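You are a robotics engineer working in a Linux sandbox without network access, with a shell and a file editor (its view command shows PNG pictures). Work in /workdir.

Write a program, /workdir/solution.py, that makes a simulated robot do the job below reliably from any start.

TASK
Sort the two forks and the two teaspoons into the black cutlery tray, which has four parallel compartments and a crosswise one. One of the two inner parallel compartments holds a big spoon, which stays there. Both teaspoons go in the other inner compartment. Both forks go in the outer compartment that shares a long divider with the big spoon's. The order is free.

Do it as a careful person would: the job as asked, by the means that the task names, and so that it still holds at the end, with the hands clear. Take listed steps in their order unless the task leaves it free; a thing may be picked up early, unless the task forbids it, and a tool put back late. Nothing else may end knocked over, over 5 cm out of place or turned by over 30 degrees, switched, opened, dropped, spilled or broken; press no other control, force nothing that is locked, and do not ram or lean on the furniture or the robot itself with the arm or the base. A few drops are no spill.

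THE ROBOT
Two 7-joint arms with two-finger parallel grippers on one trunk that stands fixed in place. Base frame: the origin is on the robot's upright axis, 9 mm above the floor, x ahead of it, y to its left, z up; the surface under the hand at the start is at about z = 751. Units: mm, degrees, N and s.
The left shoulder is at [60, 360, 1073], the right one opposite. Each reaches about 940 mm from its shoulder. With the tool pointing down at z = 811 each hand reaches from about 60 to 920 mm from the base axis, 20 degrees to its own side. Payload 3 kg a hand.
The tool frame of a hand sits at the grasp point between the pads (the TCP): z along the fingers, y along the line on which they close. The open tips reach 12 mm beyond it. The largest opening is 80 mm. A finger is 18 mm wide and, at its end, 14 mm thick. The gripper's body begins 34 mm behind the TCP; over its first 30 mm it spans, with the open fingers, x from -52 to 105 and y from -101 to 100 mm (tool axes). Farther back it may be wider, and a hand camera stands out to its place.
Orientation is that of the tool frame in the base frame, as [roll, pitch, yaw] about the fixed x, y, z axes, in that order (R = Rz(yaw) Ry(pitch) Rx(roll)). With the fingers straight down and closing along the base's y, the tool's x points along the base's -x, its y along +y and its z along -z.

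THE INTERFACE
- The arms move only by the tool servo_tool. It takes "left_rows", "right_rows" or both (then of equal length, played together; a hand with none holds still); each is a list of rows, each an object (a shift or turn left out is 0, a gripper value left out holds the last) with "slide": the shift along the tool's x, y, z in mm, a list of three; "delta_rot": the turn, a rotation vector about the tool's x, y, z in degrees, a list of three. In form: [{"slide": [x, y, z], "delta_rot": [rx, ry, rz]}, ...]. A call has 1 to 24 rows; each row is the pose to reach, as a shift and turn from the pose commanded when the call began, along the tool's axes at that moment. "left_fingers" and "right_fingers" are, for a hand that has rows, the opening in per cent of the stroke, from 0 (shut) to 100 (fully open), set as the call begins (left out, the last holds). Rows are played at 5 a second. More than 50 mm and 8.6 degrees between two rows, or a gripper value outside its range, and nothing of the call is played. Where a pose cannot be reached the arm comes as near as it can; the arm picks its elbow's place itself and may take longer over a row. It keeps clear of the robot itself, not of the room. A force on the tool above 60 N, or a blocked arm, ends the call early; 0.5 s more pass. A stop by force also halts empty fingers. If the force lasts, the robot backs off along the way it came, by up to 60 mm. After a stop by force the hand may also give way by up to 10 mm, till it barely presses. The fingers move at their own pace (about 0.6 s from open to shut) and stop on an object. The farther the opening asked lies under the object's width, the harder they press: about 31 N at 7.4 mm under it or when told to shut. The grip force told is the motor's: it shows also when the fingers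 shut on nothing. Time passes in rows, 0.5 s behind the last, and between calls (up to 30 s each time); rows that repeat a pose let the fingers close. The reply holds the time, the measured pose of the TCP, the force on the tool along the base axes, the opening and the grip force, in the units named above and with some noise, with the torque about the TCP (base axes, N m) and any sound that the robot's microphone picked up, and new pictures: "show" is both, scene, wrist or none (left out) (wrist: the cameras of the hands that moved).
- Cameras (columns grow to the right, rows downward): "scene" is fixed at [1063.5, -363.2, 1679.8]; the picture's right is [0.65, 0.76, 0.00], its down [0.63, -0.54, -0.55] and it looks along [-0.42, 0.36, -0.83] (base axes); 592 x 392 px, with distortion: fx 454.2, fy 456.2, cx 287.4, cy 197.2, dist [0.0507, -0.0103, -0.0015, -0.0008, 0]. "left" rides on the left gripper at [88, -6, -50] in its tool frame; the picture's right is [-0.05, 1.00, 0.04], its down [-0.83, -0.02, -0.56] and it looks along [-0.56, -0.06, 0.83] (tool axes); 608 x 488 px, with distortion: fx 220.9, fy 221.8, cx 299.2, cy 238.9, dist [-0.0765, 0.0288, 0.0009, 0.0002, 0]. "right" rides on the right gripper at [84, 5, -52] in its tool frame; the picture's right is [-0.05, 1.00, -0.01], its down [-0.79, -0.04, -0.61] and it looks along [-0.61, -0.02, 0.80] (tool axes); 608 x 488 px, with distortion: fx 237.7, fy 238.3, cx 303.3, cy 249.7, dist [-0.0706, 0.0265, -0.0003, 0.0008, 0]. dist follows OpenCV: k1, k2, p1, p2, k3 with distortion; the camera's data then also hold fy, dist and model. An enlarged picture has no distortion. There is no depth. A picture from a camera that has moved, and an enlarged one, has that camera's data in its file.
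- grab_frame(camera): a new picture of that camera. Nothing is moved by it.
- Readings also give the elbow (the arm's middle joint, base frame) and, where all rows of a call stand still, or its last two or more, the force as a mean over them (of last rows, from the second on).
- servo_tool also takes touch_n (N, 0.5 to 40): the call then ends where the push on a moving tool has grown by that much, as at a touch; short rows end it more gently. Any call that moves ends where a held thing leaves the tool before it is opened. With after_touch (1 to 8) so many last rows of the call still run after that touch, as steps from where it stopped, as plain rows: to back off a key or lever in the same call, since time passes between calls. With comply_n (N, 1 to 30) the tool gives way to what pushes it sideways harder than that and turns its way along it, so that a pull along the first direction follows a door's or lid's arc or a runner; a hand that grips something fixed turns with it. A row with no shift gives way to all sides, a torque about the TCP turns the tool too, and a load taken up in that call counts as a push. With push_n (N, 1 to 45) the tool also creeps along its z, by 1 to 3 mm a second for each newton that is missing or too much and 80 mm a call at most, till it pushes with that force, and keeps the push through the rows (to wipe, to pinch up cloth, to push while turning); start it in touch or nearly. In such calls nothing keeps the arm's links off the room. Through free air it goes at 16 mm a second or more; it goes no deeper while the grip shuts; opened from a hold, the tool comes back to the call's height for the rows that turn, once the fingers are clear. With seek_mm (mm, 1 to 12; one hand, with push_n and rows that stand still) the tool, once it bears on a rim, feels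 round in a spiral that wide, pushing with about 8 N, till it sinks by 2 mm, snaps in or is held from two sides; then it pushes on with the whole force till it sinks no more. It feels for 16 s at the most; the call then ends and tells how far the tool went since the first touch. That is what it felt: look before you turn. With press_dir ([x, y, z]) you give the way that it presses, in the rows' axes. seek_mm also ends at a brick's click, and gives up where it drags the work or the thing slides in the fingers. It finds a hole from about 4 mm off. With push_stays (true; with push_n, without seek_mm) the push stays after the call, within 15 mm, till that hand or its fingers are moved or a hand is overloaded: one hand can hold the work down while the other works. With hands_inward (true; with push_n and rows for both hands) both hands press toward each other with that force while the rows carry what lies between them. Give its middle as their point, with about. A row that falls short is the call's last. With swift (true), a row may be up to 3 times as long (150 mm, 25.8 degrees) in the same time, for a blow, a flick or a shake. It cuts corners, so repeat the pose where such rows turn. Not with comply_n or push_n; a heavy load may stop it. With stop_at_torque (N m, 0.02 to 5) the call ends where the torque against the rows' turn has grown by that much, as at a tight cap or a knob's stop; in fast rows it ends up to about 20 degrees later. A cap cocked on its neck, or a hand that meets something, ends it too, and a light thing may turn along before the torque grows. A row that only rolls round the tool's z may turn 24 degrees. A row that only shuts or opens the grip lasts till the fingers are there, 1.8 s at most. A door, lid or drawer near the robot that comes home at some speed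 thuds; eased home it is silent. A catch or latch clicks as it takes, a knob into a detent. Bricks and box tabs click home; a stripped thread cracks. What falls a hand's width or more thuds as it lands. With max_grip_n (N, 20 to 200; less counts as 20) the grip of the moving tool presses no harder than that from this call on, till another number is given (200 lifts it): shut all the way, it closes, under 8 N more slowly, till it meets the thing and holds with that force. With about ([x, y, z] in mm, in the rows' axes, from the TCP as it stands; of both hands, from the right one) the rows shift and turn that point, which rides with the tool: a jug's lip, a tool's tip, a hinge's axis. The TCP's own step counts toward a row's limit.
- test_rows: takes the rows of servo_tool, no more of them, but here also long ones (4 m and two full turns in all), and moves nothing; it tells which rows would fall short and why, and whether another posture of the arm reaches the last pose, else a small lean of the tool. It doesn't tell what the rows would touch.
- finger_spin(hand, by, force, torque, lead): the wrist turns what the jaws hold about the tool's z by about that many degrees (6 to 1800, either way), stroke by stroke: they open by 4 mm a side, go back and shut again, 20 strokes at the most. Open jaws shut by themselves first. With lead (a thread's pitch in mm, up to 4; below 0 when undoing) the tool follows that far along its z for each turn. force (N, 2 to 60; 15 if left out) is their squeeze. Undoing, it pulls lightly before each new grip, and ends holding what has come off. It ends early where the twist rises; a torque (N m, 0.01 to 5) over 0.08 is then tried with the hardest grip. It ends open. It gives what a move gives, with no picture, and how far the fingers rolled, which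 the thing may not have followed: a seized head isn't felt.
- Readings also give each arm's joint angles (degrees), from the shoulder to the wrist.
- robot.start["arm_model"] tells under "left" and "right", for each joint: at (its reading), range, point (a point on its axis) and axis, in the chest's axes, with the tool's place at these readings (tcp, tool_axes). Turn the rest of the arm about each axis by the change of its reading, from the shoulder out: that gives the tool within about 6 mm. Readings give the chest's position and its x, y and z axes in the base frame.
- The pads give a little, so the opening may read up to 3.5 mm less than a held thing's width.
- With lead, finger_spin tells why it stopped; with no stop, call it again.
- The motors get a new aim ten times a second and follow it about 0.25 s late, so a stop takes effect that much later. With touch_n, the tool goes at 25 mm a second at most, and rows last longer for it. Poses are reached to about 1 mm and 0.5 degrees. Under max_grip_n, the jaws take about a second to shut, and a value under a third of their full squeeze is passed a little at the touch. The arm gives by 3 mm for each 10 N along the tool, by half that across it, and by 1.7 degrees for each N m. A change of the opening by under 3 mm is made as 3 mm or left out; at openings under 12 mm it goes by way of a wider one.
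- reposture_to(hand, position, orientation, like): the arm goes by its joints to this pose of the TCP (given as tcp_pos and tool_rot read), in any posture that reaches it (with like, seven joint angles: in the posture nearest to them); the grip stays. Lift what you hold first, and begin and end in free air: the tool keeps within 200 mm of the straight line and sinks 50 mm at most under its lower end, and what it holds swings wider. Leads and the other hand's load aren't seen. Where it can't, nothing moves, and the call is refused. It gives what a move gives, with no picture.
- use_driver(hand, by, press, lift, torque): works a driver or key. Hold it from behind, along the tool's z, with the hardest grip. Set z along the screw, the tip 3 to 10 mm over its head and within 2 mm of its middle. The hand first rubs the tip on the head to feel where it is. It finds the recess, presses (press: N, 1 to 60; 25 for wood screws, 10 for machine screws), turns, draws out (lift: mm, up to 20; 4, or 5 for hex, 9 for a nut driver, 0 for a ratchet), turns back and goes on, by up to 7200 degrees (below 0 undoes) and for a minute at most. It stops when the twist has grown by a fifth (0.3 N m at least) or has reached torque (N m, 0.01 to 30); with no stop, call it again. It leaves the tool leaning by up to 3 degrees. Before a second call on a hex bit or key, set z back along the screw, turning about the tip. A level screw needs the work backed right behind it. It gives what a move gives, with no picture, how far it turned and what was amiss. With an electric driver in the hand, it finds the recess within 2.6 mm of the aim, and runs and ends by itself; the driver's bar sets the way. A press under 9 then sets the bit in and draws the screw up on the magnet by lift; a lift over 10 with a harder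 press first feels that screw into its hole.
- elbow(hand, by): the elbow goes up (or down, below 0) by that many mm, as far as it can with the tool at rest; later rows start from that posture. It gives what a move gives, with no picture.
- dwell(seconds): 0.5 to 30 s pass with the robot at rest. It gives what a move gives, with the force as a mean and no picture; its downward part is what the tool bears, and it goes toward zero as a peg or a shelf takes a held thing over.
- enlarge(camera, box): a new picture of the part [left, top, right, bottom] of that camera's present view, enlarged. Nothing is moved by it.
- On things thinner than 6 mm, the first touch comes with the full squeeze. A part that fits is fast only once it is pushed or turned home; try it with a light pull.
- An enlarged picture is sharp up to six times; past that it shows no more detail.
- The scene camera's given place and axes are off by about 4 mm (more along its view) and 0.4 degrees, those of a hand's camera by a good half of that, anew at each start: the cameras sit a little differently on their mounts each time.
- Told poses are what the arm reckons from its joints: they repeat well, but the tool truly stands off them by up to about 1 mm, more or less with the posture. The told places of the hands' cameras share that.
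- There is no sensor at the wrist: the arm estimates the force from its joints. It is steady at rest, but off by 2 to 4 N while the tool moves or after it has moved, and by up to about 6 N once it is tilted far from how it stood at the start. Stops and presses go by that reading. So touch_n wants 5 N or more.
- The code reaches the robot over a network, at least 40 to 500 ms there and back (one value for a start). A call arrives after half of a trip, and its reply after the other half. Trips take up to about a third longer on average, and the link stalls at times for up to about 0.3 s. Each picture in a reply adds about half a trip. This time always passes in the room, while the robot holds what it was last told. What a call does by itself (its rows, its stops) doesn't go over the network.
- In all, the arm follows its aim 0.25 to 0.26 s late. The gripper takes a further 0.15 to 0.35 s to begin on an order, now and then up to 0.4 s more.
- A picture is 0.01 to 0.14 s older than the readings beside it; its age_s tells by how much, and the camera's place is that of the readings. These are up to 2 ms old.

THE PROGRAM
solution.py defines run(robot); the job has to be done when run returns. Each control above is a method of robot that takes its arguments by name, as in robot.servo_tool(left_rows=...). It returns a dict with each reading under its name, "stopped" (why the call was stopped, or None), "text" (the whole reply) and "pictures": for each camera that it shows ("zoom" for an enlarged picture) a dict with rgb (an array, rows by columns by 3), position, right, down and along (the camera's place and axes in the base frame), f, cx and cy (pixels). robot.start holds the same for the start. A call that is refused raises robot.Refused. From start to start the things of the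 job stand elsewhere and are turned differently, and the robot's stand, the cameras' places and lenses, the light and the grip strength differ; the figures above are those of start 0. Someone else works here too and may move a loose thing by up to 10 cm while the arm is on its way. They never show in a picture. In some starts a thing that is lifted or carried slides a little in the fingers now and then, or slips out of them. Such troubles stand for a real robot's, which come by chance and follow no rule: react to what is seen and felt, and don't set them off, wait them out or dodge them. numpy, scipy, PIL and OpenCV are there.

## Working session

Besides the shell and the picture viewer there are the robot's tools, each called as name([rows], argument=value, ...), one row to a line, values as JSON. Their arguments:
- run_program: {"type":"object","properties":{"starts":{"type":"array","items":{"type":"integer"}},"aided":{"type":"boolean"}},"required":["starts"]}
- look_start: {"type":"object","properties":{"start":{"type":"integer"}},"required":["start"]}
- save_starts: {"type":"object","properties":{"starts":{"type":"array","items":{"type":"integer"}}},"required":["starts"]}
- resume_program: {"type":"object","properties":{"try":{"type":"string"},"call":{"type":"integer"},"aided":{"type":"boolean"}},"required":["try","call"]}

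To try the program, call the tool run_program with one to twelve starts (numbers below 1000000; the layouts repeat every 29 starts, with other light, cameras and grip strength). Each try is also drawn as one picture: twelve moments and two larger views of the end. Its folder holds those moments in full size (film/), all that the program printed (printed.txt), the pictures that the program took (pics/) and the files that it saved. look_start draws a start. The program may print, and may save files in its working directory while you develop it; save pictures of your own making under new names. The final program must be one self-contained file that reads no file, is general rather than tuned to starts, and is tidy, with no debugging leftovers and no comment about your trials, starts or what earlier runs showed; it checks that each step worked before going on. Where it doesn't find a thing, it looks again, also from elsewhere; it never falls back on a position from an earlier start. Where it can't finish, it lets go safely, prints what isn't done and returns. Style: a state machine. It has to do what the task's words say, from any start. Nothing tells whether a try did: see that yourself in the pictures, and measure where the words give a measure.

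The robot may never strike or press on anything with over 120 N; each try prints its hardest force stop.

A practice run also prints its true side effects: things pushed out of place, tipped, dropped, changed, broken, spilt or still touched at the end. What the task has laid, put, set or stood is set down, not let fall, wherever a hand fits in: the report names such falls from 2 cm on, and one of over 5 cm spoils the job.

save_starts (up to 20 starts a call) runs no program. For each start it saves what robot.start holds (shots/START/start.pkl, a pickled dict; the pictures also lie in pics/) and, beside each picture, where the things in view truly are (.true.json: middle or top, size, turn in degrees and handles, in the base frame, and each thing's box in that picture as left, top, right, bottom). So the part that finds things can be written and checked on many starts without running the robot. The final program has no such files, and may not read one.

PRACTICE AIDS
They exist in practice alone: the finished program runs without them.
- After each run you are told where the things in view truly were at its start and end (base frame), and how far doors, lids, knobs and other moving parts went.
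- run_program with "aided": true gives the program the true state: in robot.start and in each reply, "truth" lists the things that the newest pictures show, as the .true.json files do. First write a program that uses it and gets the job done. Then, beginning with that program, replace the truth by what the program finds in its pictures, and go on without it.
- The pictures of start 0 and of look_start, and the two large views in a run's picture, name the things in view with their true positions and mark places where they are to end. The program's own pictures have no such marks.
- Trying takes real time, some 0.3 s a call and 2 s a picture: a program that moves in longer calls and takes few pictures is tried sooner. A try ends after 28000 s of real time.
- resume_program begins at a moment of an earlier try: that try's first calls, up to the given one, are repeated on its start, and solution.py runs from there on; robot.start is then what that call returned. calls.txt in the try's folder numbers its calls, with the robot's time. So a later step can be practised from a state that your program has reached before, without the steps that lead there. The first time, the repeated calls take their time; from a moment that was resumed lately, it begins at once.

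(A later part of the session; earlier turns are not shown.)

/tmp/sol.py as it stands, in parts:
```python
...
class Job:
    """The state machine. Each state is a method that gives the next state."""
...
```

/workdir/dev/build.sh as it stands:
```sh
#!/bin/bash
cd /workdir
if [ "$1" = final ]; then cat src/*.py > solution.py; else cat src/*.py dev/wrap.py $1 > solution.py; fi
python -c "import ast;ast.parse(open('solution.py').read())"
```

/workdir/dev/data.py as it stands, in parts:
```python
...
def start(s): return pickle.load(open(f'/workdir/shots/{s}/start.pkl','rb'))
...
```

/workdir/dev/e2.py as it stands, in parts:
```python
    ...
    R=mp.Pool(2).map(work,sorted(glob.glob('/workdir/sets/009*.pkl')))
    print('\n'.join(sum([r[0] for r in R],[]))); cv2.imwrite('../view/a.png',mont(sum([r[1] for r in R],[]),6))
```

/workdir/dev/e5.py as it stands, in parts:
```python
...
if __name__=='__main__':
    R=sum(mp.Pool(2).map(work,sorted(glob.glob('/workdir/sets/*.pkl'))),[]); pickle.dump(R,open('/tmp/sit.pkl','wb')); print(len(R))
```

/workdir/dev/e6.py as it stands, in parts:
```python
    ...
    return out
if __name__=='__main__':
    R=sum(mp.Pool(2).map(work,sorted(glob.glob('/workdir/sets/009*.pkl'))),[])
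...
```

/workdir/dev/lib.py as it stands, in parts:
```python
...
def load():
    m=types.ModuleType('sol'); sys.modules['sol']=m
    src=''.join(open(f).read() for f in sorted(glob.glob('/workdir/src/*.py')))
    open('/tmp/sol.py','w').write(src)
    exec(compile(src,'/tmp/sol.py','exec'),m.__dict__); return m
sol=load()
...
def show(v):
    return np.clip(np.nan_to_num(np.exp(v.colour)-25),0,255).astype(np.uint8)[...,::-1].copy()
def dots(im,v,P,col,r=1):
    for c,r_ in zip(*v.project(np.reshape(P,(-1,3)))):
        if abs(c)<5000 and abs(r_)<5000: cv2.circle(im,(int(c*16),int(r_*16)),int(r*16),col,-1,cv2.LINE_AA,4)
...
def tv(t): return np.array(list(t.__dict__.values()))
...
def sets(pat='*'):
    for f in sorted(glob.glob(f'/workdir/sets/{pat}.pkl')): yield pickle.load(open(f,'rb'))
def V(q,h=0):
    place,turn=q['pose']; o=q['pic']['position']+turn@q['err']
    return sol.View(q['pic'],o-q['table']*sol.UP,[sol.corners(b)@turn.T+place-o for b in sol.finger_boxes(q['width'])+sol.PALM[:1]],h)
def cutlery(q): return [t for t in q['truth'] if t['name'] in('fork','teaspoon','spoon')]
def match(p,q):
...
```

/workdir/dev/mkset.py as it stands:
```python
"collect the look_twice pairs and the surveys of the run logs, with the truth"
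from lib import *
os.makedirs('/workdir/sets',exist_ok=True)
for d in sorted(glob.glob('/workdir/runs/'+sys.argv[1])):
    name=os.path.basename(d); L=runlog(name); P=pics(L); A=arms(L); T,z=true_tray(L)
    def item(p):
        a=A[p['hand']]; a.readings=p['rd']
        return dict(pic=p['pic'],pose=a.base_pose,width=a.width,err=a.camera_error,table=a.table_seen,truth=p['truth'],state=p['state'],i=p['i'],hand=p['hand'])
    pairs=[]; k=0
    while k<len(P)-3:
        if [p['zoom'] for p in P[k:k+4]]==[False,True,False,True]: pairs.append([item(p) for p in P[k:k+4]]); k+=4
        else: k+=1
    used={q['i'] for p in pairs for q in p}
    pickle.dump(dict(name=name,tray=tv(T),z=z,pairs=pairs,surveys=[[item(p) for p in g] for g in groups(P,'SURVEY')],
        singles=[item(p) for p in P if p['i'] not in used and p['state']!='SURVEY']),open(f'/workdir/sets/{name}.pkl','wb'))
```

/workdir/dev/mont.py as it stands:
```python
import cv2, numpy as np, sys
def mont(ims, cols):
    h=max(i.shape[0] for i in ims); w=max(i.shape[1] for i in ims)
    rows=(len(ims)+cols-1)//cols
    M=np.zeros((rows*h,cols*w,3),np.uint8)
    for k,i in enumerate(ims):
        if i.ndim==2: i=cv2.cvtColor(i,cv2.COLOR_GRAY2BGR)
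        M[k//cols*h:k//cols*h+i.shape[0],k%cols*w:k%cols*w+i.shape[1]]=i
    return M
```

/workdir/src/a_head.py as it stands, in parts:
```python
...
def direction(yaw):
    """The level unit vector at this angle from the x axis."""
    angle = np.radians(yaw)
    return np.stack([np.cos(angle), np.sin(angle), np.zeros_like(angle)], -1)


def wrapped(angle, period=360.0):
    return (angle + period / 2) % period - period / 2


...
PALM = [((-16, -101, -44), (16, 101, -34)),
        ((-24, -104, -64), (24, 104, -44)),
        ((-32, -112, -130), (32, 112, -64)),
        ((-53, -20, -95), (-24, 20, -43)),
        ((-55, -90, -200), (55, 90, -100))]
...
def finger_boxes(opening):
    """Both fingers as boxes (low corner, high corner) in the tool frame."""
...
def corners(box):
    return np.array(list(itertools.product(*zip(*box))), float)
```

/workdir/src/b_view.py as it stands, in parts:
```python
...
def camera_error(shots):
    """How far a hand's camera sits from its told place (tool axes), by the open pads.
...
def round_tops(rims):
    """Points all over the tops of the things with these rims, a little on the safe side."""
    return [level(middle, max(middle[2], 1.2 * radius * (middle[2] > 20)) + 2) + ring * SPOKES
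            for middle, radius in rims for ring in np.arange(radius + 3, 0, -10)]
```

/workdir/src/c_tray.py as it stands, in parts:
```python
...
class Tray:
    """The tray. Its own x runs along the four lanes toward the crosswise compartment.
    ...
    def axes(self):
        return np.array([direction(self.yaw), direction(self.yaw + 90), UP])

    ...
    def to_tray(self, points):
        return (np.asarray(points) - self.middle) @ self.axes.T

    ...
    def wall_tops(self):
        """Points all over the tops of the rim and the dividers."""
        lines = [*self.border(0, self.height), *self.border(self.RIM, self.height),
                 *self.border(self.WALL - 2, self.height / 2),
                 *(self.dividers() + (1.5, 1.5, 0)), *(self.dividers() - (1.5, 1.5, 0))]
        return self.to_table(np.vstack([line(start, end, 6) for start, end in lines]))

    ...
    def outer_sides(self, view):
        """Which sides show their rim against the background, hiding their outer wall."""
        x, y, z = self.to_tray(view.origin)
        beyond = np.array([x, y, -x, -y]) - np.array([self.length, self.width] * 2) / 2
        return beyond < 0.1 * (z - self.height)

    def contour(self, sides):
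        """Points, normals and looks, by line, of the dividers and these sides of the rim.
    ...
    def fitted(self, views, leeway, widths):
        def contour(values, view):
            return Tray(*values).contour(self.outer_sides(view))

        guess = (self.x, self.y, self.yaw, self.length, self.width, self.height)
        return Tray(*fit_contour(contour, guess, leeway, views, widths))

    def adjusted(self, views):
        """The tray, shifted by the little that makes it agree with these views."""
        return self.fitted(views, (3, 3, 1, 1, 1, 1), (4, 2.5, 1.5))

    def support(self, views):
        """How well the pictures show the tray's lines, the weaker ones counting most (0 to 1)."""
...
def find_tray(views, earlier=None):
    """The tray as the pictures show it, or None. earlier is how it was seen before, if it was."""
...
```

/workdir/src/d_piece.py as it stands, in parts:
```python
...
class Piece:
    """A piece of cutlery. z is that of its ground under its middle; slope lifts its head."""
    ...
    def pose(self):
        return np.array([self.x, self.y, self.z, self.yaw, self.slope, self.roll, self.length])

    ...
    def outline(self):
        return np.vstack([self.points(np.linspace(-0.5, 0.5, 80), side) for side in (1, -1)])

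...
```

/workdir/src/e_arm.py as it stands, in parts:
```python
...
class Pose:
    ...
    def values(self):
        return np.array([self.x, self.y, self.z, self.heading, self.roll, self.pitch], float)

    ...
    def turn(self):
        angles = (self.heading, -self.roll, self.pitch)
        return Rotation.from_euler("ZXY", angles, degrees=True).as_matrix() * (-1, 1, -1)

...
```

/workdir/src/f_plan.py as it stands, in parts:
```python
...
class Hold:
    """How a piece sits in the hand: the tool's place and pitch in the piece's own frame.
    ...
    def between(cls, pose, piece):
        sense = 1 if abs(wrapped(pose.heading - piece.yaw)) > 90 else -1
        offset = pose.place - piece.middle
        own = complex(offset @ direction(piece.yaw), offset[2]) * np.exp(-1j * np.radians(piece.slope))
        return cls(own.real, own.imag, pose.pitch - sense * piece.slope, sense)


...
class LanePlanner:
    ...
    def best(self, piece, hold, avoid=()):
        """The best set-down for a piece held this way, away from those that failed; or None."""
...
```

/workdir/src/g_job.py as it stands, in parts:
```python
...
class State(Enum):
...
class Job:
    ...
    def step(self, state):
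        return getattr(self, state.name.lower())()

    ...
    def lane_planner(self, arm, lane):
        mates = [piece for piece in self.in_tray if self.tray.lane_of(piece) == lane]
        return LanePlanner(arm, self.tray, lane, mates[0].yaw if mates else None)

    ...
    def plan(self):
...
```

```bash
cd /workdir && python - <<'E'
import re,glob
for f in sorted(glob.glob('src/*.py')):
    s=re.sub(r'\n{4,}','\n\n\n',open(f).read()).strip('\n')
    open(f,'w').write(s+('\n' if 'g_job' in f else '\n\n\n'))
E
cat > dev/wrap.py <<'E'


# ======== development recorder
import pickle, time, traceback, zlib
def _p(p): return f"{p.kind.name[:3]}({p.x:.0f},{p.y:.0f},{p.z:.0f} a{wrapped(p.yaw):.0f} s{p.slope:.0f} r{p.roll:.0f} L{p.length:.0f} q{p.score:.2f})"
def _v(p): return '['+' '.join(f'{v:.0f}' for v in p.values)+']'
class _Rec:
    def __init__(s, robot): s.r=robot; s.start=robot.start; s.Refused=robot.Refused; s.calls=[]; s.lines=[]; s.truth=None; s.known=set()
    def say(s,*a): s.lines.append(' '.join(map(str,a)))
    def __getattr__(s,name):
        def call(**kw):
            rep=getattr(s.r,name)(**kw)
            s.calls.append((name,kw,rep))
            if name=='reposture_to': s.say('   #',len(s.calls),'REPOSTURE')
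            if rep.get('stopped'): s.say('   #',len(s.calls),'STOP',rep['stopped'].split(': ',1)[-1][:40].replace('the force on the tool changed by as much','touch'),[rep.get(h+'_tcp_pos') for h in('left','right') if h+'_rows' in kw])
            if rep.get('truth') and name=='grab_frame':
                s.truth=rep['truth']
                for t in s.truth:
                    if t['name'] in('fork','teaspoon','spoon','cutlery tray') and 'centre' in t and not any(n==t['name'] and np.abs(np.subtract(c,[*t['centre'],t['yaw']])).max()<3 for n,c in s.known):
                        s.known.add((t['name'],(*t['centre'],t['yaw']))); s.say('   TRUE',t['name'][:4],np.round(t['centre']).astype(int).tolist(),'a',t['yaw'],'tilt',t['tilt'])
            return rep
        return call
_find=find_pieces
def run(robot):
    global find_pieces
    rec=_Rec(robot)
    def find_pieces(*a,**k):
        t=time.process_time(); r=_find(*a,**k); rec.say('   found',' '.join(map(_p,r)),f'{time.process_time()-t:.1f}s'); return r
    job=Job(rec); state=State.SURVEY; seq=[]; marks=[]
    try:
        while state is not State.END:
            t=time.process_time(); n=len(rec.calls); marks.append((n,state.name)); new=job.step(state); x=''
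            if state is State.SURVEY: x=f'{[(round(a.table_seen,1),a.camera_error.round(1).tolist()) for a in job.arms]}'
            if state in(State.SURVEY,State.CHECK_TRAY,State.REFIND_TRAY) and job.tray: x+=' tray '+' '.join(f'{v:.1f}' for v in job.tray.__dict__.values())+f' n{[len(v) for v in job.sorted.values()]}'
            if new is State.PLAN: x=_p(job.piece)
            if new is State.SLIDE: x=f'{_v(job.slide_plan[0])} by {job.slide_plan[1].round()}'
            if new is State.APPROACH: g=job.grasp_plan; x=f'c{g.cost:.1f} {_v(g.pose)} o{g.opening} {g.to_ground} lane {job.lane}'
            if state is State.GRASP: x=f'w{job.arm.width} odd {job.odd_width} felt-seen {job.arm.table_felt-job.arm.table_seen:.1f}'
            if state is State.CARRY and job.set_down_plan: d=job.set_down_plan; h=job.hold; x=f'hold {h.along:.0f},{h.above:.0f},{h.pitch:.0f},{h.sense} c{d.cost:.1f} {_v(d.pose)} low{d.lowest:.0f} w{job.arm.width}'
            rec.say(n,state.name,job.arm.name[0],x,f'({time.process_time()-t:.0f}s)'); seq.append(state.name); state=new
            if len(rec.calls)>520: print('CUT'); break
    except Exception: rec.say(traceback.format_exc()); print(traceback.format_exc()[-500:])
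    finally: find_pieces=_find
    short={'SURVEY':'S','CHECK_TRAY':'T','CHOOSE':' ','INSPECT':'i','PLAN':'','APPROACH':'a','GRASP':'g','CARRY':'c','AIM':'','SET_DOWN':'d','FINISH':'F'}
    print(''.join(short.get(s,'<'+s+'>') for s in seq))
    open('trace.txt','w').write('\n'.join(rec.lines)+'\n')
    pickle.dump(dict(start=robot.start,calls=rec.calls,marks=marks),open('log.pkl','wb'))
E
cd dev && export OMP_NUM_THREADS=1 OPENBLAS_NUM_THREADS=1 && cat > e7.py <<'E'
"AIM check: unmoved and moved trays"
from lib import *
rng=np.random.default_rng(0); good=[]; bad=[]
for S_ in sets():
    T=sol.Tray(*S_['tray']); T=sol.replace(T,length=T.length-1,width=T.width-2)
    for q in S_['singles']:
        if q['state']!='AIM': continue
        v=[V(q)]; place=q['pose'][0]
        def chk(T):
            s=T.adjusted(v); a,c,_=abs(s.to_tray(place)-T.to_tray(place)); return s.support(v),a,c
        good.append(chk(T))
        for k in range(30):
            d=rng.uniform(20,100)*sol.direction(rng.uniform(0,360)); r=chk(sol.replace(T,x=T.x+d[0],y=T.y+d[1]))
            if r[1]<8 and r[2]<3: bad.append((round(r[0],2),*(T.axes@d)[:2].round().tolist()))
good=np.array(good); print(np.sort(good,0).T); print(sorted(bad)[::-1][:12],len(good)*30)
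E
python e7.py; cat > tp2.py <<'E'
from lib import *
import multiprocessing as mp
class R: pass
K={'fork':sol.FORK,'teaspoon':sol.TEASPOON}
def mkjob(s,h,z,T):
    r=R(); r.start=start(s%29); j=sol.Job(r); j.tray=T; j.lanes={sol.FORK:3,sol.TEASPOON:1}
    for a in j.arms: a.table_felt=z; a.park=lambda:0
    j.arm=[a for a in j.arms if a.name==h][0]; return j
def draw(pc,tops,arm,pose,opening,text='',size=320,span=520,shift=None):
    im=np.full((size,size,3),255,np.uint8); k=size/span
    def px(P): P=np.atleast_2d(P); return np.stack([size/2-(P[:,1]-pc.y)*k,size/2-(P[:,0]-pc.x)*k],-1).astype(np.int32)
    for p,z in zip(px(tops),tops[:,2]): cv2.circle(im,tuple(map(int,p)),1,(int(255-np.clip(z*3,0,255)),100,int(np.clip(z*3,0,255))),-1)
    for p in px(pc.outline()): cv2.circle(im,tuple(map(int,p)),1,(0,0,0),-1)
    if shift is not None:
        for p in px(pc.outline()+shift): cv2.circle(im,tuple(map(int,p)),1,(255,0,255),-1)
    if pose is not None:
        for b in sol.PALM[:1]+sol.finger_boxes(opening)[:2]+arm.body[-2:-1]: cv2.polylines(im,[cv2.convexHull(px(sol.corners(b)@pose.turn.T+pose.place))],True,(0,160,0),1)
    cv2.putText(im,text,(2,12),0,0.4,(0,0,0),1,cv2.LINE_AA); cv2.rectangle(im,(0,0),(size-1,size-1),(0,0,0)); return im
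def planned(j,s):
    t0=time.time(); st=j.plan(); dt=time.time()-t0; pc=j.piece
    if st.name=='CHOOSE': return 199,f"{s} NONE {dt:.0f}s",draw(pc,j.tops,j.arm,None,0,f"{s} NONE")
    if st.name=='SLIDE': p,sh=j.slide_plan; t=f"{s} SLIDE {sh[:2].round()} p{p.pitch} {dt:.0f}s"; return 99,t,draw(pc,j.tops,j.arm,p,0,t,shift=sh)
    g=j.grasp_plan; H=sol.Hold.between(g.pose,pc); d=j.lane_planner(j.arm,j.lane).best(pc,H)
    t=f"{s} {j.arm.name[0]}{j.lane} c{g.cost:.0f}/{d.cost:.0f} s{H.along:.0f} z{H.above:.0f} p{H.pitch:.0f} r{g.pose.roll} o{g.opening} R{d.pose.roll} f{d.lowest-d.pose.z:.0f} {dt:.0f}s"
    return g.cost+20*(j.lane==0),t,draw(pc,j.tops,j.arm,g.pose,g.opening,t)
def work(S_):
    s=int(S_['name'].split('start')[1]); T=sol.Tray(*S_['tray']); j=mkjob(s,S_['hand'],S_['z'],T)
    j.piece=sol.replace(sol.Piece(K[S_['kind']],*S_['pose']),z=0,slope=0,roll=0)
    j.tops=np.vstack([T.wall_tops(),*sol.round_tops(S_['rims'])]); return planned(j,s)
if __name__=='__main__':
    R_=sorted(mp.Pool(2).map(work,pickle.load(open('/tmp/sit.pkl','rb'))),key=lambda r:-r[0])
    print('\n'.join(r[1] for r in R_[:12])); cv2.imwrite('../view/a.png',mont([r[2] for r in R_[:4]],4))
E
time python tp2.py
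```

```text
[[0.22 0.23 0.5  0.53 0.54 0.56 0.66 0.67 0.68 0.68 0.71 0.73 0.73 0.73 0.74 0.74 0.74 0.78 0.79 0.8  0.83 0.86 0.88]
 [0.08 0.08 0.08 0.09 0.11 0.11 0.11 0.22 0.24 0.28 0.29 0.33 0.47 0.48 0.49 0.52 0.59 0.71 0.78 0.87 1.59 1.74 1.96]
 [0.19 0.2  0.24 0.25 0.29 0.32 0.33 0.33 0.35 0.38 0.47 0.61 0.62 0.68 0.71 0.8  0.89 0.94 1.12 1.24 1.39 1.58 1.71]]
[(0.85, -29.0, -1.0), (0.84, 38.0, 4.0), (0.83, 31.0, 1.0), (0.81, -47.0, -1.0), (0.8, -32.0, 3.0), (0.79, 58.0, 1.0), (0.79, -27.0, 1.0), (0.79, -50.0, -1.0), (0.71, 22.0, -0.0), (0.69, 48.0, 0.0), (0.67, 23.0, 1.0), (0.64, 23.0, 3.0)] 690
4 SLIDE [-34. -46.] p0 3s
12 l0 c3/1 s2 z14 p0 r0 o24 R0 f1 3s
6 l3 c23/11 s-60 z14 p0 r0 o24 R-10 f8 2s
6 l3 c23/11 s-60 z14 p0 r0 o24 R-10 f8 2s
12 l0 c1/1 s2 z14 p0 r0 o24 R0 f1 2s
17 l3 c20/2 s-79 z14 p6 r0 o24 R0 f5 1s
4 l3 c15/1 s-66 z14 p0 r0 o24 R0 f1 1s
13 l3 c15/10 s2 z16 p-6 r-4 o24 R-10 f9 2s
13 l3 c14/10 s2 z16 p-6 r4 o24 R-10 f9 1s
4 l3 c5/2 s2 z14 p-6 r0 o24 R0 f2 1s
3 l3 c5/2 s-9 z15 p0 r0 o24 R0 f-4 1s
3 l3 c5/1 s1 z17 p6 r0 o24 R0 f-5 1s
real	0m20.865s
user	0m38.121s
sys	0m0.136s
```

```bash
cd /workdir && dev/build.sh && cd dev && export OMP_NUM_THREADS=1 OPENBLAS_NUM_THREADS=1 && python - <<'E'
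from lib import *
ims=[]
for S_ in sets('00[78]*'):
    T=sol.Tray(*S_['tray']); T=sol.replace(T,length=T.length-1,width=T.width-2)
    for q in S_['singles']:
        if q['state']!='AIM': continue
        v=V(q); s=T.adjusted([v])
        if s.support([v])<0.52:
            im=np.clip(show(v)*1.8,0,255).astype(np.uint8); dots(im,v,s.contour(s.outer_sides(v))[0],(0,255,0),1.5); k=400/max(im.shape); ims.append(cv2.resize(im,None,fx=k,fy=k,interpolation=cv2.INTER_AREA)); print(S_['name'],q['i'],s.support([v]))
cv2.imwrite('../view/a.png',mont(ims,3))
E
```

```text
008_start12 38 0.22594287585471937
008_start12 64 0.21533516988893922
008_start6 39 0.5039106671389293
```

View /workdir/view/a.png

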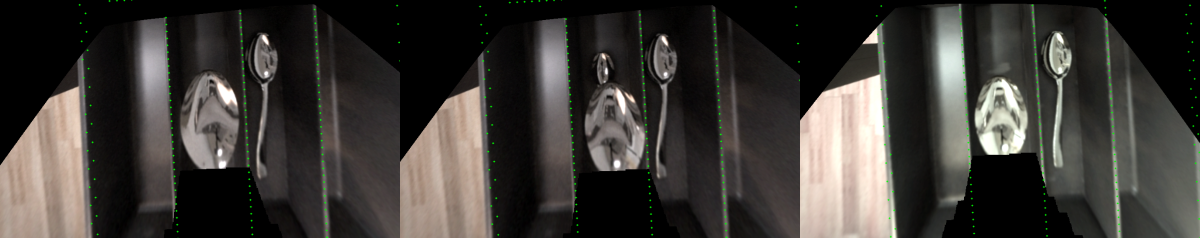

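run_program(starts=[2,4,6,12,14,15], aided=true)

```text
start 2: the program ran to its end; ended at 972 s after 429 calls; force stops 0; side effects: none; picture: runs/010_start2/film.png
truly, at the start (base frame, mm): fork middle [610.0, 256.0, 776.0], turned -169.0 degrees; cutlery tray top [705.0, -87.0, 770.0], turned 86.0 degrees; fork middle [762.0, 391.0, 776.0], turned -118.0 degrees; teaspoon middle [669.0, -227.0, 773.0], turned -131.0 degrees; cutlery tray top [714.0, 59.0, 770.0], turned 86.0 degrees; teaspoon middle [559.0, -309.0, 773.0], turned -123.0 degrees; red caviar jar lid middle [732.0, -265.0, 771.0], turned -120.0 degrees; spoon middle [710.0, -14.0, 779.0], turned 176.0 degrees; bowl of chopped crab stick middle [844.0, 332.0, 803.0], turned -140.0 degrees; cutlery tray middle [677.0, 24.0, 790.0], turned 86.0 degrees; black caviar jar lid middle [803.0, -435.0, 771.0], turned -115.0 degrees; opened jar of red caviar middle [873.0, -316.0, 793.0], turned -119.0 degrees
truly, at the end (base frame, mm): fork middle [686.0, -87.0, 780.0], turned 176.0 degrees; cutlery tray top [705.0, -87.0, 770.0], turned 86.0 degrees; fork middle [762.0, 391.0, 776.0], turned -118.0 degrees; teaspoon middle [701.0, 55.0, 780.0], turned 175.0 degrees; cutlery tray top [714.0, 59.0, 770.0], turned 86.0 degrees; teaspoon middle [702.0, 60.0, 777.0], turned 176.0 degrees; black caviar jar lid middle [803.0, -435.0, 771.0], turned -115.0 degrees; red caviar jar lid middle [732.0, -265.0, 771.0], turned -120.0 degrees
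Not done: 1 fork(s) not sorted into the tray.
ST iagcdT iagcdT i iagcdT i ST i i i ST i i i i i ST i i i i i i i i ST i i i i i i i i i i i i i SF

start 4: the program ran to its end; ended at 525 s after 220 calls; force stops 0; side effects: none; picture: runs/010_start4/film.png
truly, at the start (base frame, mm): fork middle [729.0, 298.0, 778.0], turned -36.0 degrees; cutlery tray top [748.0, -77.0, 771.0], turned 82.0 degrees; fork middle [829.0, 530.0, 778.0], turned -106.0 degrees; teaspoon middle [735.0, -361.0, 774.0], turned 165.0 degrees; cutlery tray top [767.0, 61.0, 771.0], turned 82.0 degrees; teaspoon middle [748.0, -472.0, 774.0], turned -157.0 degrees; spoon middle [757.0, -8.0, 779.0], turned 172.0 degrees; red caviar jar lid middle [855.0, -249.0, 771.0], turned -69.0 degrees; cutlery tray middle [727.0, 32.0, 792.0], turned 82.0 degrees
truly, at the end (base frame, mm): fork middle [720.0, -75.0, 782.0], turned -9.0 degrees; cutlery tray top [748.0, -77.0, 771.0], turned 82.0 degrees; fork middle [719.0, -78.0, 786.0], turned -10.0 degrees; teaspoon middle [717.0, 66.0, 778.0], turned 171.0 degrees; cutlery tray top [767.0, 61.0, 771.0], turned 82.0 degrees; teaspoon middle [716.0, 65.0, 781.0], turned 173.0 degrees
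ST i<SLIDE>i iagc<LOST> iagcdT iagcdTST iagc<LOST> iagcdT iagcdT F

start 6: the program ran to its end; ended at 529 s after 222 calls; force stops 0; side effects: none; picture: runs/010_start6/film.png
truly, at the start (base frame, mm): fork middle [740.0, 250.0, 762.0], turned 1.0 degrees; cutlery tray top [810.0, -34.0, 755.0], turned 176.0 degrees; fork middle [670.0, 352.0, 762.0], turned -159.0 degrees; teaspoon middle [761.0, -371.0, 758.0], turned 104.0 degrees; cutlery tray top [666.0, -24.0, 755.0], turned 176.0 degrees; teaspoon middle [659.0, -551.0, 758.0], turned -123.0 degrees; cutlery tray middle [700.0, -60.0, 777.0], turned 176.0 degrees; spoon middle [738.0, -29.0, 764.0], turned -94.0 degrees
truly, at the end (base frame, mm): fork middle [826.0, -17.0, 767.0], turned -99.0 degrees; cutlery tray top [810.0, -34.0, 755.0], turned 176.0 degrees; fork middle [814.0, -38.0, 776.0], turned 95.0 degrees; teaspoon middle [671.0, -25.0, 766.0], turned -93.0 degrees; cutlery tray top [666.0, -24.0, 755.0], turned 176.0 degrees; teaspoon middle [668.0, -24.0, 762.0], turned -94.0 degrees
ST iagi iagc<LOST> iagcdT iagcdT iagcdT ST iagcdT iagcdT F

start 12: the program ran to its end; ended at 1121 s after 522 calls; force stops 0; side effects: none; picture: runs/010_start12/film.png
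truly, at the start (base frame, mm): fork middle [728.0, 176.0, 767.0], turned 20.0 degrees; cutlery tray top [784.0, -78.0, 760.0], turned 177.0 degrees; fork middle [722.0, 449.0, 767.0], turned 103.0 degrees; teaspoon middle [491.0, -454.0, 763.0], turned -102.0 degrees; cutlery tray top [646.0, -71.0, 760.0], turned 177.0 degrees; teaspoon middle [595.0, -558.0, 763.0], turned 65.0 degrees; black caviar jar lid middle [740.0, -439.0, 760.0], turned -83.0 degrees; bowl of chopped crab stick middle [909.0, 190.0, 792.0], turned -55.0 degrees; red caviar jar lid middle [784.0, -363.0, 760.0], turned -80.0 degrees; cutlery tray middle [679.0, -104.0, 782.0], turned 177.0 degrees; bowl of chopped egg middle [880.0, 349.0, 792.0], turned -139.0 degrees; spoon middle [715.0, -75.0, 769.0], turned -93.0 degrees
truly, at the end (base frame, mm): fork middle [576.0, -64.0, 771.0], turned 87.0 degrees; cutlery tray top [784.0, -78.0, 760.0], turned 177.0 degrees; fork middle [785.0, -80.0, 771.0], turned 87.0 degrees; teaspoon middle [645.0, -73.0, 767.0], turned -94.0 degrees; cutlery tray top [646.0, -71.0, 760.0], turned 177.0 degrees; teaspoon middle [644.0, -74.0, 771.0], turned -96.0 degrees; black caviar jar lid middle [740.0, -439.0, 760.0], turned -83.0 degrees; red caviar jar lid middle [784.0, -363.0, 760.0], turned -80.0 degrees; cutlery tray middle [679.0, -104.0, 782.0], turned 177.0 degrees
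CUT
ST iagcdT i<SLIDE>T i<SLIDE>T i<SLIDE>T i iagcdT i iagcdT iagcdT i iagcdT i ST i i i ST i i i i i i ST i i i ST i<SLIDE>T i<SLIDE>T i i i i i i i i

start 14: the program ran to its end; ended at 491 s after 242 calls; force stops 0; side effects: none; picture: runs/010_start14/film.png
truly, at the start (base frame, mm): fork middle [723.0, 221.0, 775.0], turned -20.0 degrees; cutlery tray top [674.0, 36.0, 767.0], turned -97.0 degrees; fork middle [723.0, 360.0, 775.0], turned 122.0 degrees; teaspoon middle [578.0, -340.0, 770.0], turned -87.0 degrees; cutlery tray top [656.0, -106.0, 767.0], turned -97.0 degrees; teaspoon middle [582.0, -534.0, 770.0], turned 136.0 degrees; red caviar jar lid middle [778.0, -373.0, 767.0], turned -50.0 degrees; black caviar jar lid middle [774.0, -478.0, 767.0], turned -124.0 degrees; spoon middle [665.0, -35.0, 775.0], turned -7.0 degrees; opened jar of black caviar middle [877.0, -507.0, 790.0], turned -72.0 degrees; cutlery tray middle [693.0, -74.0, 786.0], turned -97.0 degrees; opened jar of red caviar middle [924.0, -391.0, 790.0], turned -83.0 degrees
truly, at the end (base frame, mm): fork middle [672.0, 38.0, 778.0], turned -8.0 degrees; cutlery tray top [674.0, 37.0, 767.0], turned -97.0 degrees; fork middle [673.0, 37.0, 783.0], turned -7.0 degrees; teaspoon middle [646.0, -100.0, 778.0], turned -5.0 degrees; cutlery tray top [656.0, -105.0, 767.0], turned -97.0 degrees; teaspoon middle [644.0, -101.0, 774.0], turned -7.0 degrees; black caviar jar lid middle [774.0, -478.0, 767.0], turned -124.0 degrees; red caviar jar lid middle [778.0, -373.0, 767.0], turned -50.0 degrees
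ST iagc<LOST> iagcdT iagc<LOST> iagi iagcdT iagc<LOST>T i iagcdT i ST iagcdT F

start 15: the program ran to its end; ended at 390 s after 172 calls; force stops 0; side effects: none; picture: runs/010_start15/film.png
truly, at the start (base frame, mm): fork middle [670.0, 104.0, 761.0], turned 180.0 degrees; cutlery tray top [646.0, -1.0, 754.0], turned -97.0 degrees; fork middle [766.0, 267.0, 761.0], turned -68.0 degrees; teaspoon middle [627.0, -397.0, 757.0], turned -7.0 degrees; cutlery tray top [628.0, -147.0, 754.0], turned -97.0 degrees; teaspoon middle [617.0, -498.0, 757.0], turned 92.0 degrees; spoon middle [637.0, -74.0, 763.0], turned -7.0 degrees; red caviar jar lid middle [759.0, -362.0, 755.0], turned -108.0 degrees; cutlery tray middle [664.0, -114.0, 775.0], turned -97.0 degrees; black caviar jar lid middle [805.0, -475.0, 755.0], turned -137.0 degrees
truly, at the end (base frame, mm): fork middle [645.0, -1.0, 765.0], turned -7.0 degrees; cutlery tray top [646.0, -1.0, 754.0], turned -97.0 degrees; fork middle [647.0, 0.0, 769.0], turned -7.0 degrees; teaspoon middle [629.0, -147.0, 761.0], turned -7.0 degrees; cutlery tray top [628.0, -147.0, 754.0], turned -97.0 degrees; teaspoon middle [631.0, -141.0, 763.0], turned -10.0 degrees; red caviar jar lid middle [759.0, -362.0, 755.0], turned -108.0 degrees; black caviar jar lid middle [805.0, -475.0, 755.0], turned -137.0 degrees
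ST iagcdT iagcdT iagcdT i ST iagcdT F
```

```bash
cd /workdir && cut -c1-330 runs/010_start2/trace.txt | grep -v "STOP touch\|APPROACH\|AIM\|CHOOSE" | sed -n '1,12p;44,62p'; echo; grep -B1 "SURVEY" runs/010_start2/trace.txt | grep -o "[a-z]*(7[4-8][0-9],[34][0-9][0-9][^)]*)"; echo ======;  cut -c1-250 runs/010_start12/trace.txt | grep -v "APPROACH\|AIM\|CHOOSE" | sed -n '7,75p'
```

```text
   TRUE fork [610, 256, 776] a -169.0 tilt 0
   TRUE fork [762, 391, 776] a -118.0 tilt 0
   TRUE teas [669, -227, 773] a -131.0 tilt 0
   TRUE teas [559, -309, 773] a -123.0 tilt 0
   TRUE spoo [710, -14, 779] a 176.0 tilt 0
   TRUE cutl [677, 24, 790] a 86.0 tilt 0
   found tea(560,-309,-0 a-123 s0 r-1 L142 q0.57) tea(669,-227,-0 a-130 s0 r6 L141 q0.53) for(762,390,2 a-118 s0 r2 L188 q0.40) for(611,255,-1 a-169 s-0 r-1 L188 q0.38) tea(596,763,0 a-170 s0 r9 L131 q0.31) 5.8s
0 SURVEY l [(765.6, [-2.1, 0.7, 2.1]), (766.6, [1.8, -0.3, -4.4])] tray 677.9 23.5 176.4 377.9 309.7 49.6 n[0, 0] (8s)
   found big(710,-13,2 a177 s1 r-1 L191 q0.64) 10.5s
17 CHECK_TRAY l  tray 677.6 25.6 176.7 376.4 309.0 49.4 n[0, 0] (12s)
   found tea(560,-309,1 a-123 s1 r1 L141 q0.57) tea(670,-227,0 a-130 s1 r1 L143 q0.45) for(596,-126,0 a-6 s-1 r-3 L199 q0.33) 1.4s
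   found tea(559,-308,1 a-123 s1 r-2 L141 q0.65) 0.5s
   TRUE fork [686, -87, 780] a 176.0 tilt 0
   found for(689,-86,1 a177 s-1 r1 L188 q0.80) tea(702,57,7 a174 s3 r-10 L139 q0.65) big(710,-13,2 a177 s-0 r-1 L191 q0.64) 11.1s
105 CHECK_TRAY l  tray 677.6 25.7 176.7 376.8 309.4 48.9 n[1, 2] (12s)
   found tea(525,539,0 a94 s0 r-10 L139 q0.33) 1.3s
   found  0.2s
   found  0.6s
112 INSPECT l  (2s)
   found tea(773,409,-2 a-119 s-0 r1 L148 q0.31) for(888,68,2 a-103 s-1 r5 L218 q0.31) 7.3s
118 SURVEY l [(765.3, [-1.9, 0.7, 1.8]), (766.1, [2.4, -0.4, -4.8])] tray 678.0 23.4 176.4 377.1 308.8 51.2 n[1, 2] (10s)
   found for(689,-86,4 a177 s-1 r3 L186 q0.80) tea(702,56,9 a174 s2 r-10 L139 q0.65) big(711,-13,4 a177 s-0 r-1 L190 q0.65) 12.7s
143 CHECK_TRAY l  tray 678.1 25.6 176.6 375.3 308.2 51.2 n[1, 2] (14s)
   found tea(886,-67,-0 a-101 s0 r1 L141 q0.34) 1.4s
   found  0.6s
   found  3.5s
150 INSPECT l  (6s)
   found for(762,392,-1 a-118 s-0 r-3 L191 q0.41) 1.4s
   found for(763,391,-0 a-118 s-0 r4 L191 q0.59) 0.6s
156 INSPECT l for(763,392,-0 a-118 s0 r0 L190 q0.58) (3s)
162 PLAN l  (6s)

for(762,390,2 a-118 s0 r2 L188 q0.40)
tea(773,409,-2 a-119 s-0 r1 L148 q0.31)
for(765,394,-2 a-118 s-0 r1 L182 q0.40)
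tea(769,407,-0 a-120 s-1 r2 L152 q0.33)
tea(774,411,-3 a-119 s-1 r1 L145 q0.31)
======
   found tea(492,-454,-1 a-102 s-0 r-2 L141 q0.59) for(729,177,1 a20 s-0 r2 L185 q0.58) for(723,450,1 a103 s0 r-2 L187 q0.55) tea(596,-558,1 a65 s-0 r-4 L142 q0.39) 5.7s
0 SURVEY l [(753.8, [-3.8, 0.3, 4.9]), (753.9, [-2.7, -1.1, -1.0])] tray 680.4 -103.2 267.1 341.0 294.9 52.5 n[0, 0] (7s)
   found big(715,-73,4 a-93 s1 r-2 L192 q0.80) 7.2s
17 CHECK_TRAY l  tray 678.5 -103.2 267.2 341.1 294.8 52.5 n[0, 0] (9s)
   found for(727,175,1 a21 s0 r1 L190 q0.59) 1.3s
   found for(727,175,1 a20 s0 r-0 L188 q0.63) 0.7s
24 INSPECT l for(727,175,0 a20 s0 r0 L188 q0.63) (3s)
30 PLAN l c2.2 [729 176 14 -160 0 0] o24 True lane 0 (2s)
   # 34 STOP touch [[728.5, 176.5, 767.9]]
32 GRASP l w5.6 odd inf felt-seen 1.2 (0s)
36 CARRY l hold 2,14,-0,1 c1.2 [576 -68 18 -93 0 0] low21 w5.6 (0s)
   TRUE fork [575, -69, 853] a 87.0 tilt 0
39 SET_DOWN l  (0s)
   TRUE fork [575, -69, 771] a 88.0 tilt 0
   found big(715,-73,3 a-93 s1 r-1 L192 q0.81) for(576,-69,6 a88 s-1 r1 L189 q0.53) 7.8s
43 CHECK_TRAY l  tray 678.6 -103.2 267.2 340.1 294.0 53.1 n[0, 0] (9s)
   found  0.9s
   found  0.1s
   found for(574,-68,5 a88 s0 r-0 L189 q0.74) 4.0s
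49 INSPECT r for(574,-68,5 a88 s0 r-0 L189 q0.74) (6s)
57 PLAN r [574 -68 27 30 0 0] by [2. 2. 0.] (2s)
   # 60 STOP touch [[574.9, -68.3, 783.6]]
57 SLIDE r  (0s)
   found big(715,-72,4 a-93 s0 r-1 L193 q0.66) for(576,-67,6 a88 s-0 r5 L190 q0.59) 11.9s
61 CHECK_TRAY r  tray 678.1 -102.6 267.1 340.0 294.4 53.3 n[0, 0] (13s)
   found tea(782,81,0 a-160 s-0 r-1 L142 q0.32) 1.0s
   found  0.1s
   found for(577,-67,6 a88 s-0 r5 L189 q0.74) 4.1s
68 INSPECT r for(577,-67,6 a88 s-0 r5 L189 q0.74) (6s)
74 PLAN r [577 -67 28 30 0 0] by [-1. -3.  0.] (2s)
   # 77 STOP touch [[577.7, -67.2, 783.9]]
74 SLIDE r  (0s)
   found big(715,-72,3 a-93 s1 r-2 L193 q0.64) for(575,-70,5 a88 s-1 r5 L192 q0.57) 11.8s
78 CHECK_TRAY r  tray 678.3 -102.6 267.1 340.4 294.8 53.0 n[0, 0] (13s)
   found  0.9s
   found  0.1s
   found for(575,-71,6 a88 s1 r3 L188 q0.73) 3.7s
85 INSPECT r for(575,-71,6 a88 s1 r3 L188 q0.73) (6s)
91 PLAN r [575 -71 28 29 0 0] by [1. 3. 0.] (2s)
   # 94 STOP touch [[575.6, -71.0, 784.0]]
91 SLIDE r  (0s)
   found big(715,-73,5 a-93 s0 r-2 L192 q0.63) for(577,-69,8 a87 s1 r3 L189 q0.58) 11.5s
95 CHECK_TRAY r  tray 678.4 -102.7 267.0 339.1 293.6 54.1 n[0, 0] (13s)
   found tea(617,99,1 a-173 s-1 r2 L137 q0.34) 0.9s
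   found  0.1s
   found for(576,-68,5 a88 s-0 r4 L189 q0.75) 3.9s
102 INSPECT r for(576,-68,5 a88 s-0 r4 L189 q0.75) (6s)
108 PLAN r  (2s)
   found tea(491,-452,0 a-102 s1 r-0 L144 q0.50) tea(595,-555,-1 a64 s-0 r-8 L141 q0.46) 1.2s
   found tea(490,-452,1 a-102 s0 r-2 L141 q0.56) 0.5s
108 INSPECT r tea(490,-452,0 a-102 s0 r0 L141 q0.55) (3s)
114 PLAN r c0.2 [490 -454 14 78 0 0] o24 True lane 1 (0s)
   # 118 STOP touch [[490.7, -453.6, 768.0]]
116 GRASP r w4.8 odd inf felt-seen 1.0 (0s)
120 CARRY r hold 1,13,-0,1 c0.3 [645 -71 17 87 0 0] low18 w4.8 (0s)
   TRUE teas [647, -72, 848] a -93.0 tilt 5
123 SET_DOWN r  (0s)
   TRUE teas [645, -72, 767] a -93.0 tilt 5
   found big(715,-73,5 a-93 s1 r-2 L192 q0.66) for(576,-68,6 a88 s-1 r4 L191 q0.59) tea(646,-70,-4 a-92 s-10 r-3 L142 q0.55) 13.6s
127 CHECK_TRAY r  tray 678.2 -102.8 267.1 339.5 294.1 53.8 n[0, 1] (15s)
   found tea(786,81,1 a-162 s-0 r2 L152 q0.33) 1.1s
   found  0.2s
   found for(576,-68,4 a88 s0 r5 L189 q0.74) tea(645,-70,4 a-93 s1 r1 L141 q0.68) 4.6s
133 INSPECT r for(576,-68,4 a88 s0 r5 L189 q0.74) (7s)
139 PLAN r  (3s)
   found for(723,448,-0 a103 s-0 r1 L187 q0.68) 1.7s
   found for(723,447,0 a103 s-0 r3 L191 q0.72) 0.9s
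139 INSPECT l for(723,446,0 a103 s0 r0 L192 q0.71) (4s)
146 PLAN l c2.3 [723 448 14 -77 0 0] o24 True lane 0 (2s)
```

```bash
cd /workdir && grep -A8 "PLAN.*by" runs/010_start4/trace.txt | cut -c1-200; grep  "CHECK_TRAY\|SURVEY" runs/010_start4/trace.txt| cut -c1-200; for s in 6 14 15; do echo == $s; grep -m5 "TRUE [ft]" runs/010_start$s/trace.txt | head -4; grep -B1 "SURVEY" runs/010_start$s/trace.txt | cut -c1-400; done; grep -B1 -A2 "left the" runs/010_start*/trace.txt | grep -v "GRASP\|LOST\|^--" | cut -c10-140;  grep -A14 "LOST" runs/010_start14/trace.txt | tail -16| cut -c1-250
```

```text
30 PLAN l [811 470 13 -17 0 0] by [-34. -46.   0.] (3s)
   # 33 STOP touch [[810.9, 470.6, 779.0]]
30 SLIDE l  (0s)
   TRUE fork [833, 620, 778] a -105.0 tilt 0
   found for(727,299,0 a-36 s0 r-4 L188 q0.41) 1.6s
   found  0.2s
   found  0.6s
34 INSPECT l  (3s)
41 CHOOSE l  (0s)
0 SURVEY l [(766.6, [0.1, -0.7, 0.1]), (766.9, [4.0, 1.0, -3.7])] tray 725.4 31.6 171.8 386.9 297.2 50.7 n[0, 0] (10s)
17 CHECK_TRAY l  tray 725.8 31.4 171.7 388.7 298.2 50.9 n[0, 0] (9s)
74 CHECK_TRAY l  tray 725.8 31.5 171.7 387.7 297.4 51.6 n[1, 0] (10s)
102 CHECK_TRAY r  tray 786.9 23.4 352.0 346.4 297.9 52.1 n[1, 1] (2s)
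115 SURVEY l [(766.7, [0.3, -0.8, -0.0]), (766.1, [4.6, 1.0, -3.7])] tray 726.4 31.5 171.9 389.5 297.7 51.3 n[1, 1] (14s)
140 CHECK_TRAY l  tray 726.4 31.4 171.7 388.2 297.8 52.1 n[1, 1] (10s)
184 CHECK_TRAY l  tray 726.2 31.3 171.7 388.9 298.4 51.6 n[2, 1] (11s)
211 CHECK_TRAY r  tray 723.8 32.4 172.0 384.5 298.2 51.8 n[2, 2] (12s)
== 6
   TRUE fork [740, 250, 762] a 1.0 tilt 0
   TRUE fork [670, 352, 762] a -159.0 tilt 0
   TRUE teas [761, -371, 758] a 104.0 tilt 0
   TRUE teas [659, -551, 758] a -123.0 tilt 0
   found for(675,352,-2 a-159 s-1 r3 L204 q0.62) for(742,250,-1 a1 s1 r-2 L205 q0.56) tea(659,-552,-3 a-123 s0 r3 L141 q0.52) tea(763,-372,-3 a104 s-0 r-3 L142 q0.51) 7.3s
0 SURVEY l [(752.1, [0.1, 0.3, -1.2]), (752.8, [-1.7, -1.0, 0.4])] tray 701.2 -60.8 266.3 365.3 305.9 51.5 n[0, 0] (9s)
--
   found for(728,329,-1 a-158 s-1 r-1 L207 q0.54) tea(566,-670,-2 a100 s-0 r3 L132 q0.28) 10.9s
138 SURVEY l [(750.3, [0.5, 0.3, -1.2]), (752.9, [-1.1, -0.9, -0.3])] tray 700.8 -60.3 266.3 365.4 306.1 52.3 n[1, 2] (14s)
== 14
   TRUE fork [723, 221, 775] a -20.0 tilt 0
   TRUE fork [723, 360, 775] a 122.0 tilt 0
   TRUE teas [578, -340, 770] a -87.0 tilt 0
   TRUE teas [582, -534, 770] a 136.0 tilt 0
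   found tea(579,-341,-1 a-87 s-0 r-0 L141 q0.60) for(726,358,0 a122 s-0 r-3 L191 q0.58) tea(583,-535,-0 a136 s0 r1 L142 q0.54) for(723,221,1 a-20 s-0 r1 L189 q0.52) 5.2s
0 SURVEY l [(762.6, [-1.4, 3.0, 1.9]), (762.1, [0.4, 1.0, 1.7])] tray 693.5 -74.8 352.8 363.1 302.0 47.8 n[0, 0] (7s)
--
   found for(695,209,1 a66 s0 r-3 L191 q0.50) tea(820,-838,-1 a-6 s-1 r-2 L148 q0.38) 6.4s
183 SURVEY l [(762.6, [-1.1, 2.6, 2.0]), (762.9, [0.6, 1.1, 1.5])] tray 694.0 -74.0 352.8 364.6 302.9 46.5 n[1, 2] (9s)
== 15
   TRUE fork [670, 104, 761] a 180.0 tilt 0
   TRUE fork [766, 267, 761] a -68.0 tilt 0
   TRUE teas [627, -397, 757] a -7.0 tilt 0
   TRUE teas [617, -498, 757] a 92.0 tilt 0
   found tea(627,-397,-1 a-7 s-0 r-1 L140 q0.67) tea(618,-499,-2 a92 s-0 r1 L143 q0.59) for(672,103,-1 a-180 s0 r0 L192 q0.49) tea(758,285,-2 a-69 s-0 r2 L152 q0.44) 5.6s
0 SURVEY l [(751.2, [0.0, -1.4, -3.0]), (749.9, [-3.1, -0.5, 3.8])] tray 663.2 -114.8 353.1 336.7 311.9 51.0 n[0, 0] (7s)
--
   found for(765,272,-2 a-67 s-0 r1 L183 q0.49) tea(787,-828,0 a-13 s-0 r-3 L149 q0.30) tea(480,-110,-0 a-106 s-0 r-2 L146 q0.30) 6.9s
112 SURVEY l [(750.5, [0.2, -1.4, -3.3]), (749.6, [-2.8, -0.7, 3.7])] tray 663.5 -115.0 353.0 336.5 311.6 52.2 n[1, 2] (10s)
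start14/trace.txt:   # 38 STOP the held thing left the tool; the comman [[704.4, 238.4, 861.2]]
start14/trace.txt-36 CARRY l hold 2,14,-0,1 c0.0 [673 37 18 -187 0 0] low16 w0.0 (0s)
start14/trace.txt:   # 79 STOP the held thing left the tool; the comman [[578.3, -343.0, 827.5]]
start14/trace.txt-78 CARRY r hold 1,14,0,1 c0.0 [655 -105 18 173 0 0] low13 w0.0 (0s)
start14/trace.txt:   # 141 STOP the held thing left the tool; the comman [[637.0, -164.3, 861.0]]
start14/trace.txt-139 CARRY r hold 1,14,0,1 c0.0 [655 -105 18 173 0 0] low13 w0.0 (0s)
start4/trace.txt:   # 54 STOP the held thing left the tool; the comman [[729.3, 299.7, 836.2]]
start4/trace.txt-53 CARRY l hold 1,15,-6,-1 c2.1 [722 -75 19 -8 0 -6] low21 w0.0 (0s)
start4/trace.txt:   # 162 STOP the held thing left the tool; the comman [[806.0, 455.5, 870.7]]
start4/trace.txt-160 CARRY l hold 2,18,-0,1 c3.4 [722 -75 22 -188 0 0] low20 w0.0 (0s)
start6/trace.txt:   # 58 STOP the held thing left the tool; the comman [[703.7, 250.8, 818.1]]
start6/trace.txt-57 CARRY l hold -35,15,-6,-1 c11.9 [818 19 19 -94 -10 -6] low29 w0.0 (0s)
--
141 LOST r  (0s)
   TRUE teas [574, -263, 770] a 17.0 tilt 0
   found for(669,38,3 a-8 s0 r2 L194 q0.67) big(662,-34,-0 a-8 s2 r-4 L194 q0.65) tea(643,-102,4 a-8 s0 r-6 L141 q0.63) 13.6s
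141 CHECK_TRAY r  tray 692.0 -73.4 352.9 363.0 302.7 47.5 n[1, 1] (15s)
147 CHOOSE r  (0s)
   found tea(570,-264,-1 a18 s-1 r-1 L142 q0.47) for(408,-176,-0 a-19 s0 r-3 L185 q0.32) 1.0s
   found  0.1s
   found tea(642,-102,4 a-8 s0 r-1 L140 q0.66) 3.9s
147 INSPECT r  (5s)
153 CHOOSE r  (0s)
   found tea(571,-263,2 a16 s-0 r-1 L142 q0.42) for(401,-113,-1 a145 s-1 r-6 L174 q0.32) for(495,-70,1 a-92 s0 r1 L203 q0.30) 1.2s
   found tea(571,-265,-2 a15 s0 r-1 L145 q0.53) 0.6s
153 INSPECT r tea(572,-265,-1 a15 s0 r0 L144 q0.52) (3s)
159 PLAN r c1.1 [573 -265 16 195 0 0] o24 False lane 1 (0s)
159 APPROACH r  (0s)
```

```bash
cd /workdir/dev && export OMP_NUM_THREADS=1 OPENBLAS_NUM_THREADS=1 && python mkset.py '010*' && python - <<'E'
from lib import *
S_=next(sets('010_start4')); T=sol.Tray(725.8,31.5,171.7,387.7,297.4,51.6); ims=[]
for pr in S_['pairs']:
    if pr[0]['state']=='CHECK_TRAY' and 100<pr[0]['i']<116:
        vs=[V(pr[k]) for k in(0,2,1,3)]; a=T.adjusted(vs); f=sol.find_tray(vs,T)
        g=T.fitted(vs,(15,15,4,15,15,3),(8,5,3,2,2,1.5))
        print(pr[0]['i'],tv(a),a.support(vs),tv(g),g.support(vs),f and (tv(f),f.support(vs)))
        for v in vs[:2]:
            im=np.clip(show(v)*1.3,0,255).astype(np.uint8); dots(im,v,a.contour(a.outer_sides(v))[0],(0,255,0),1.5)
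            if f: dots(im,v,f.contour(f.outer_sides(v))[0],(0,0,255),1.5)
            k=520/max(im.shape); ims.append(cv2.resize(im,None,fx=k,fy=k,interpolation=cv2.INTER_AREA))
cv2.imwrite('../view/a.png',mont(ims[:2],2))
E
```

```text
105 [724.44  32.17 172.02 386.72 298.12  51.97] 0.7437258425799546 [723.39  32.31 172.03 383.94 297.93  52.15] 0.7428470926486541 (array([786.9 ,  23.42, 352.02, 346.41, 297.95,  52.13]), 0.7256584373946159)
111 [725.36  31.1  172.01 389.36 298.02  51.8 ] 0.7674762591757187 [725.13  31.07 172.01 390.33 298.68  51.18] 0.7656970560819875 (array([725.11,  31.07, 172.01, 390.39, 298.71,  51.14]), 0.7653148703220242)
```

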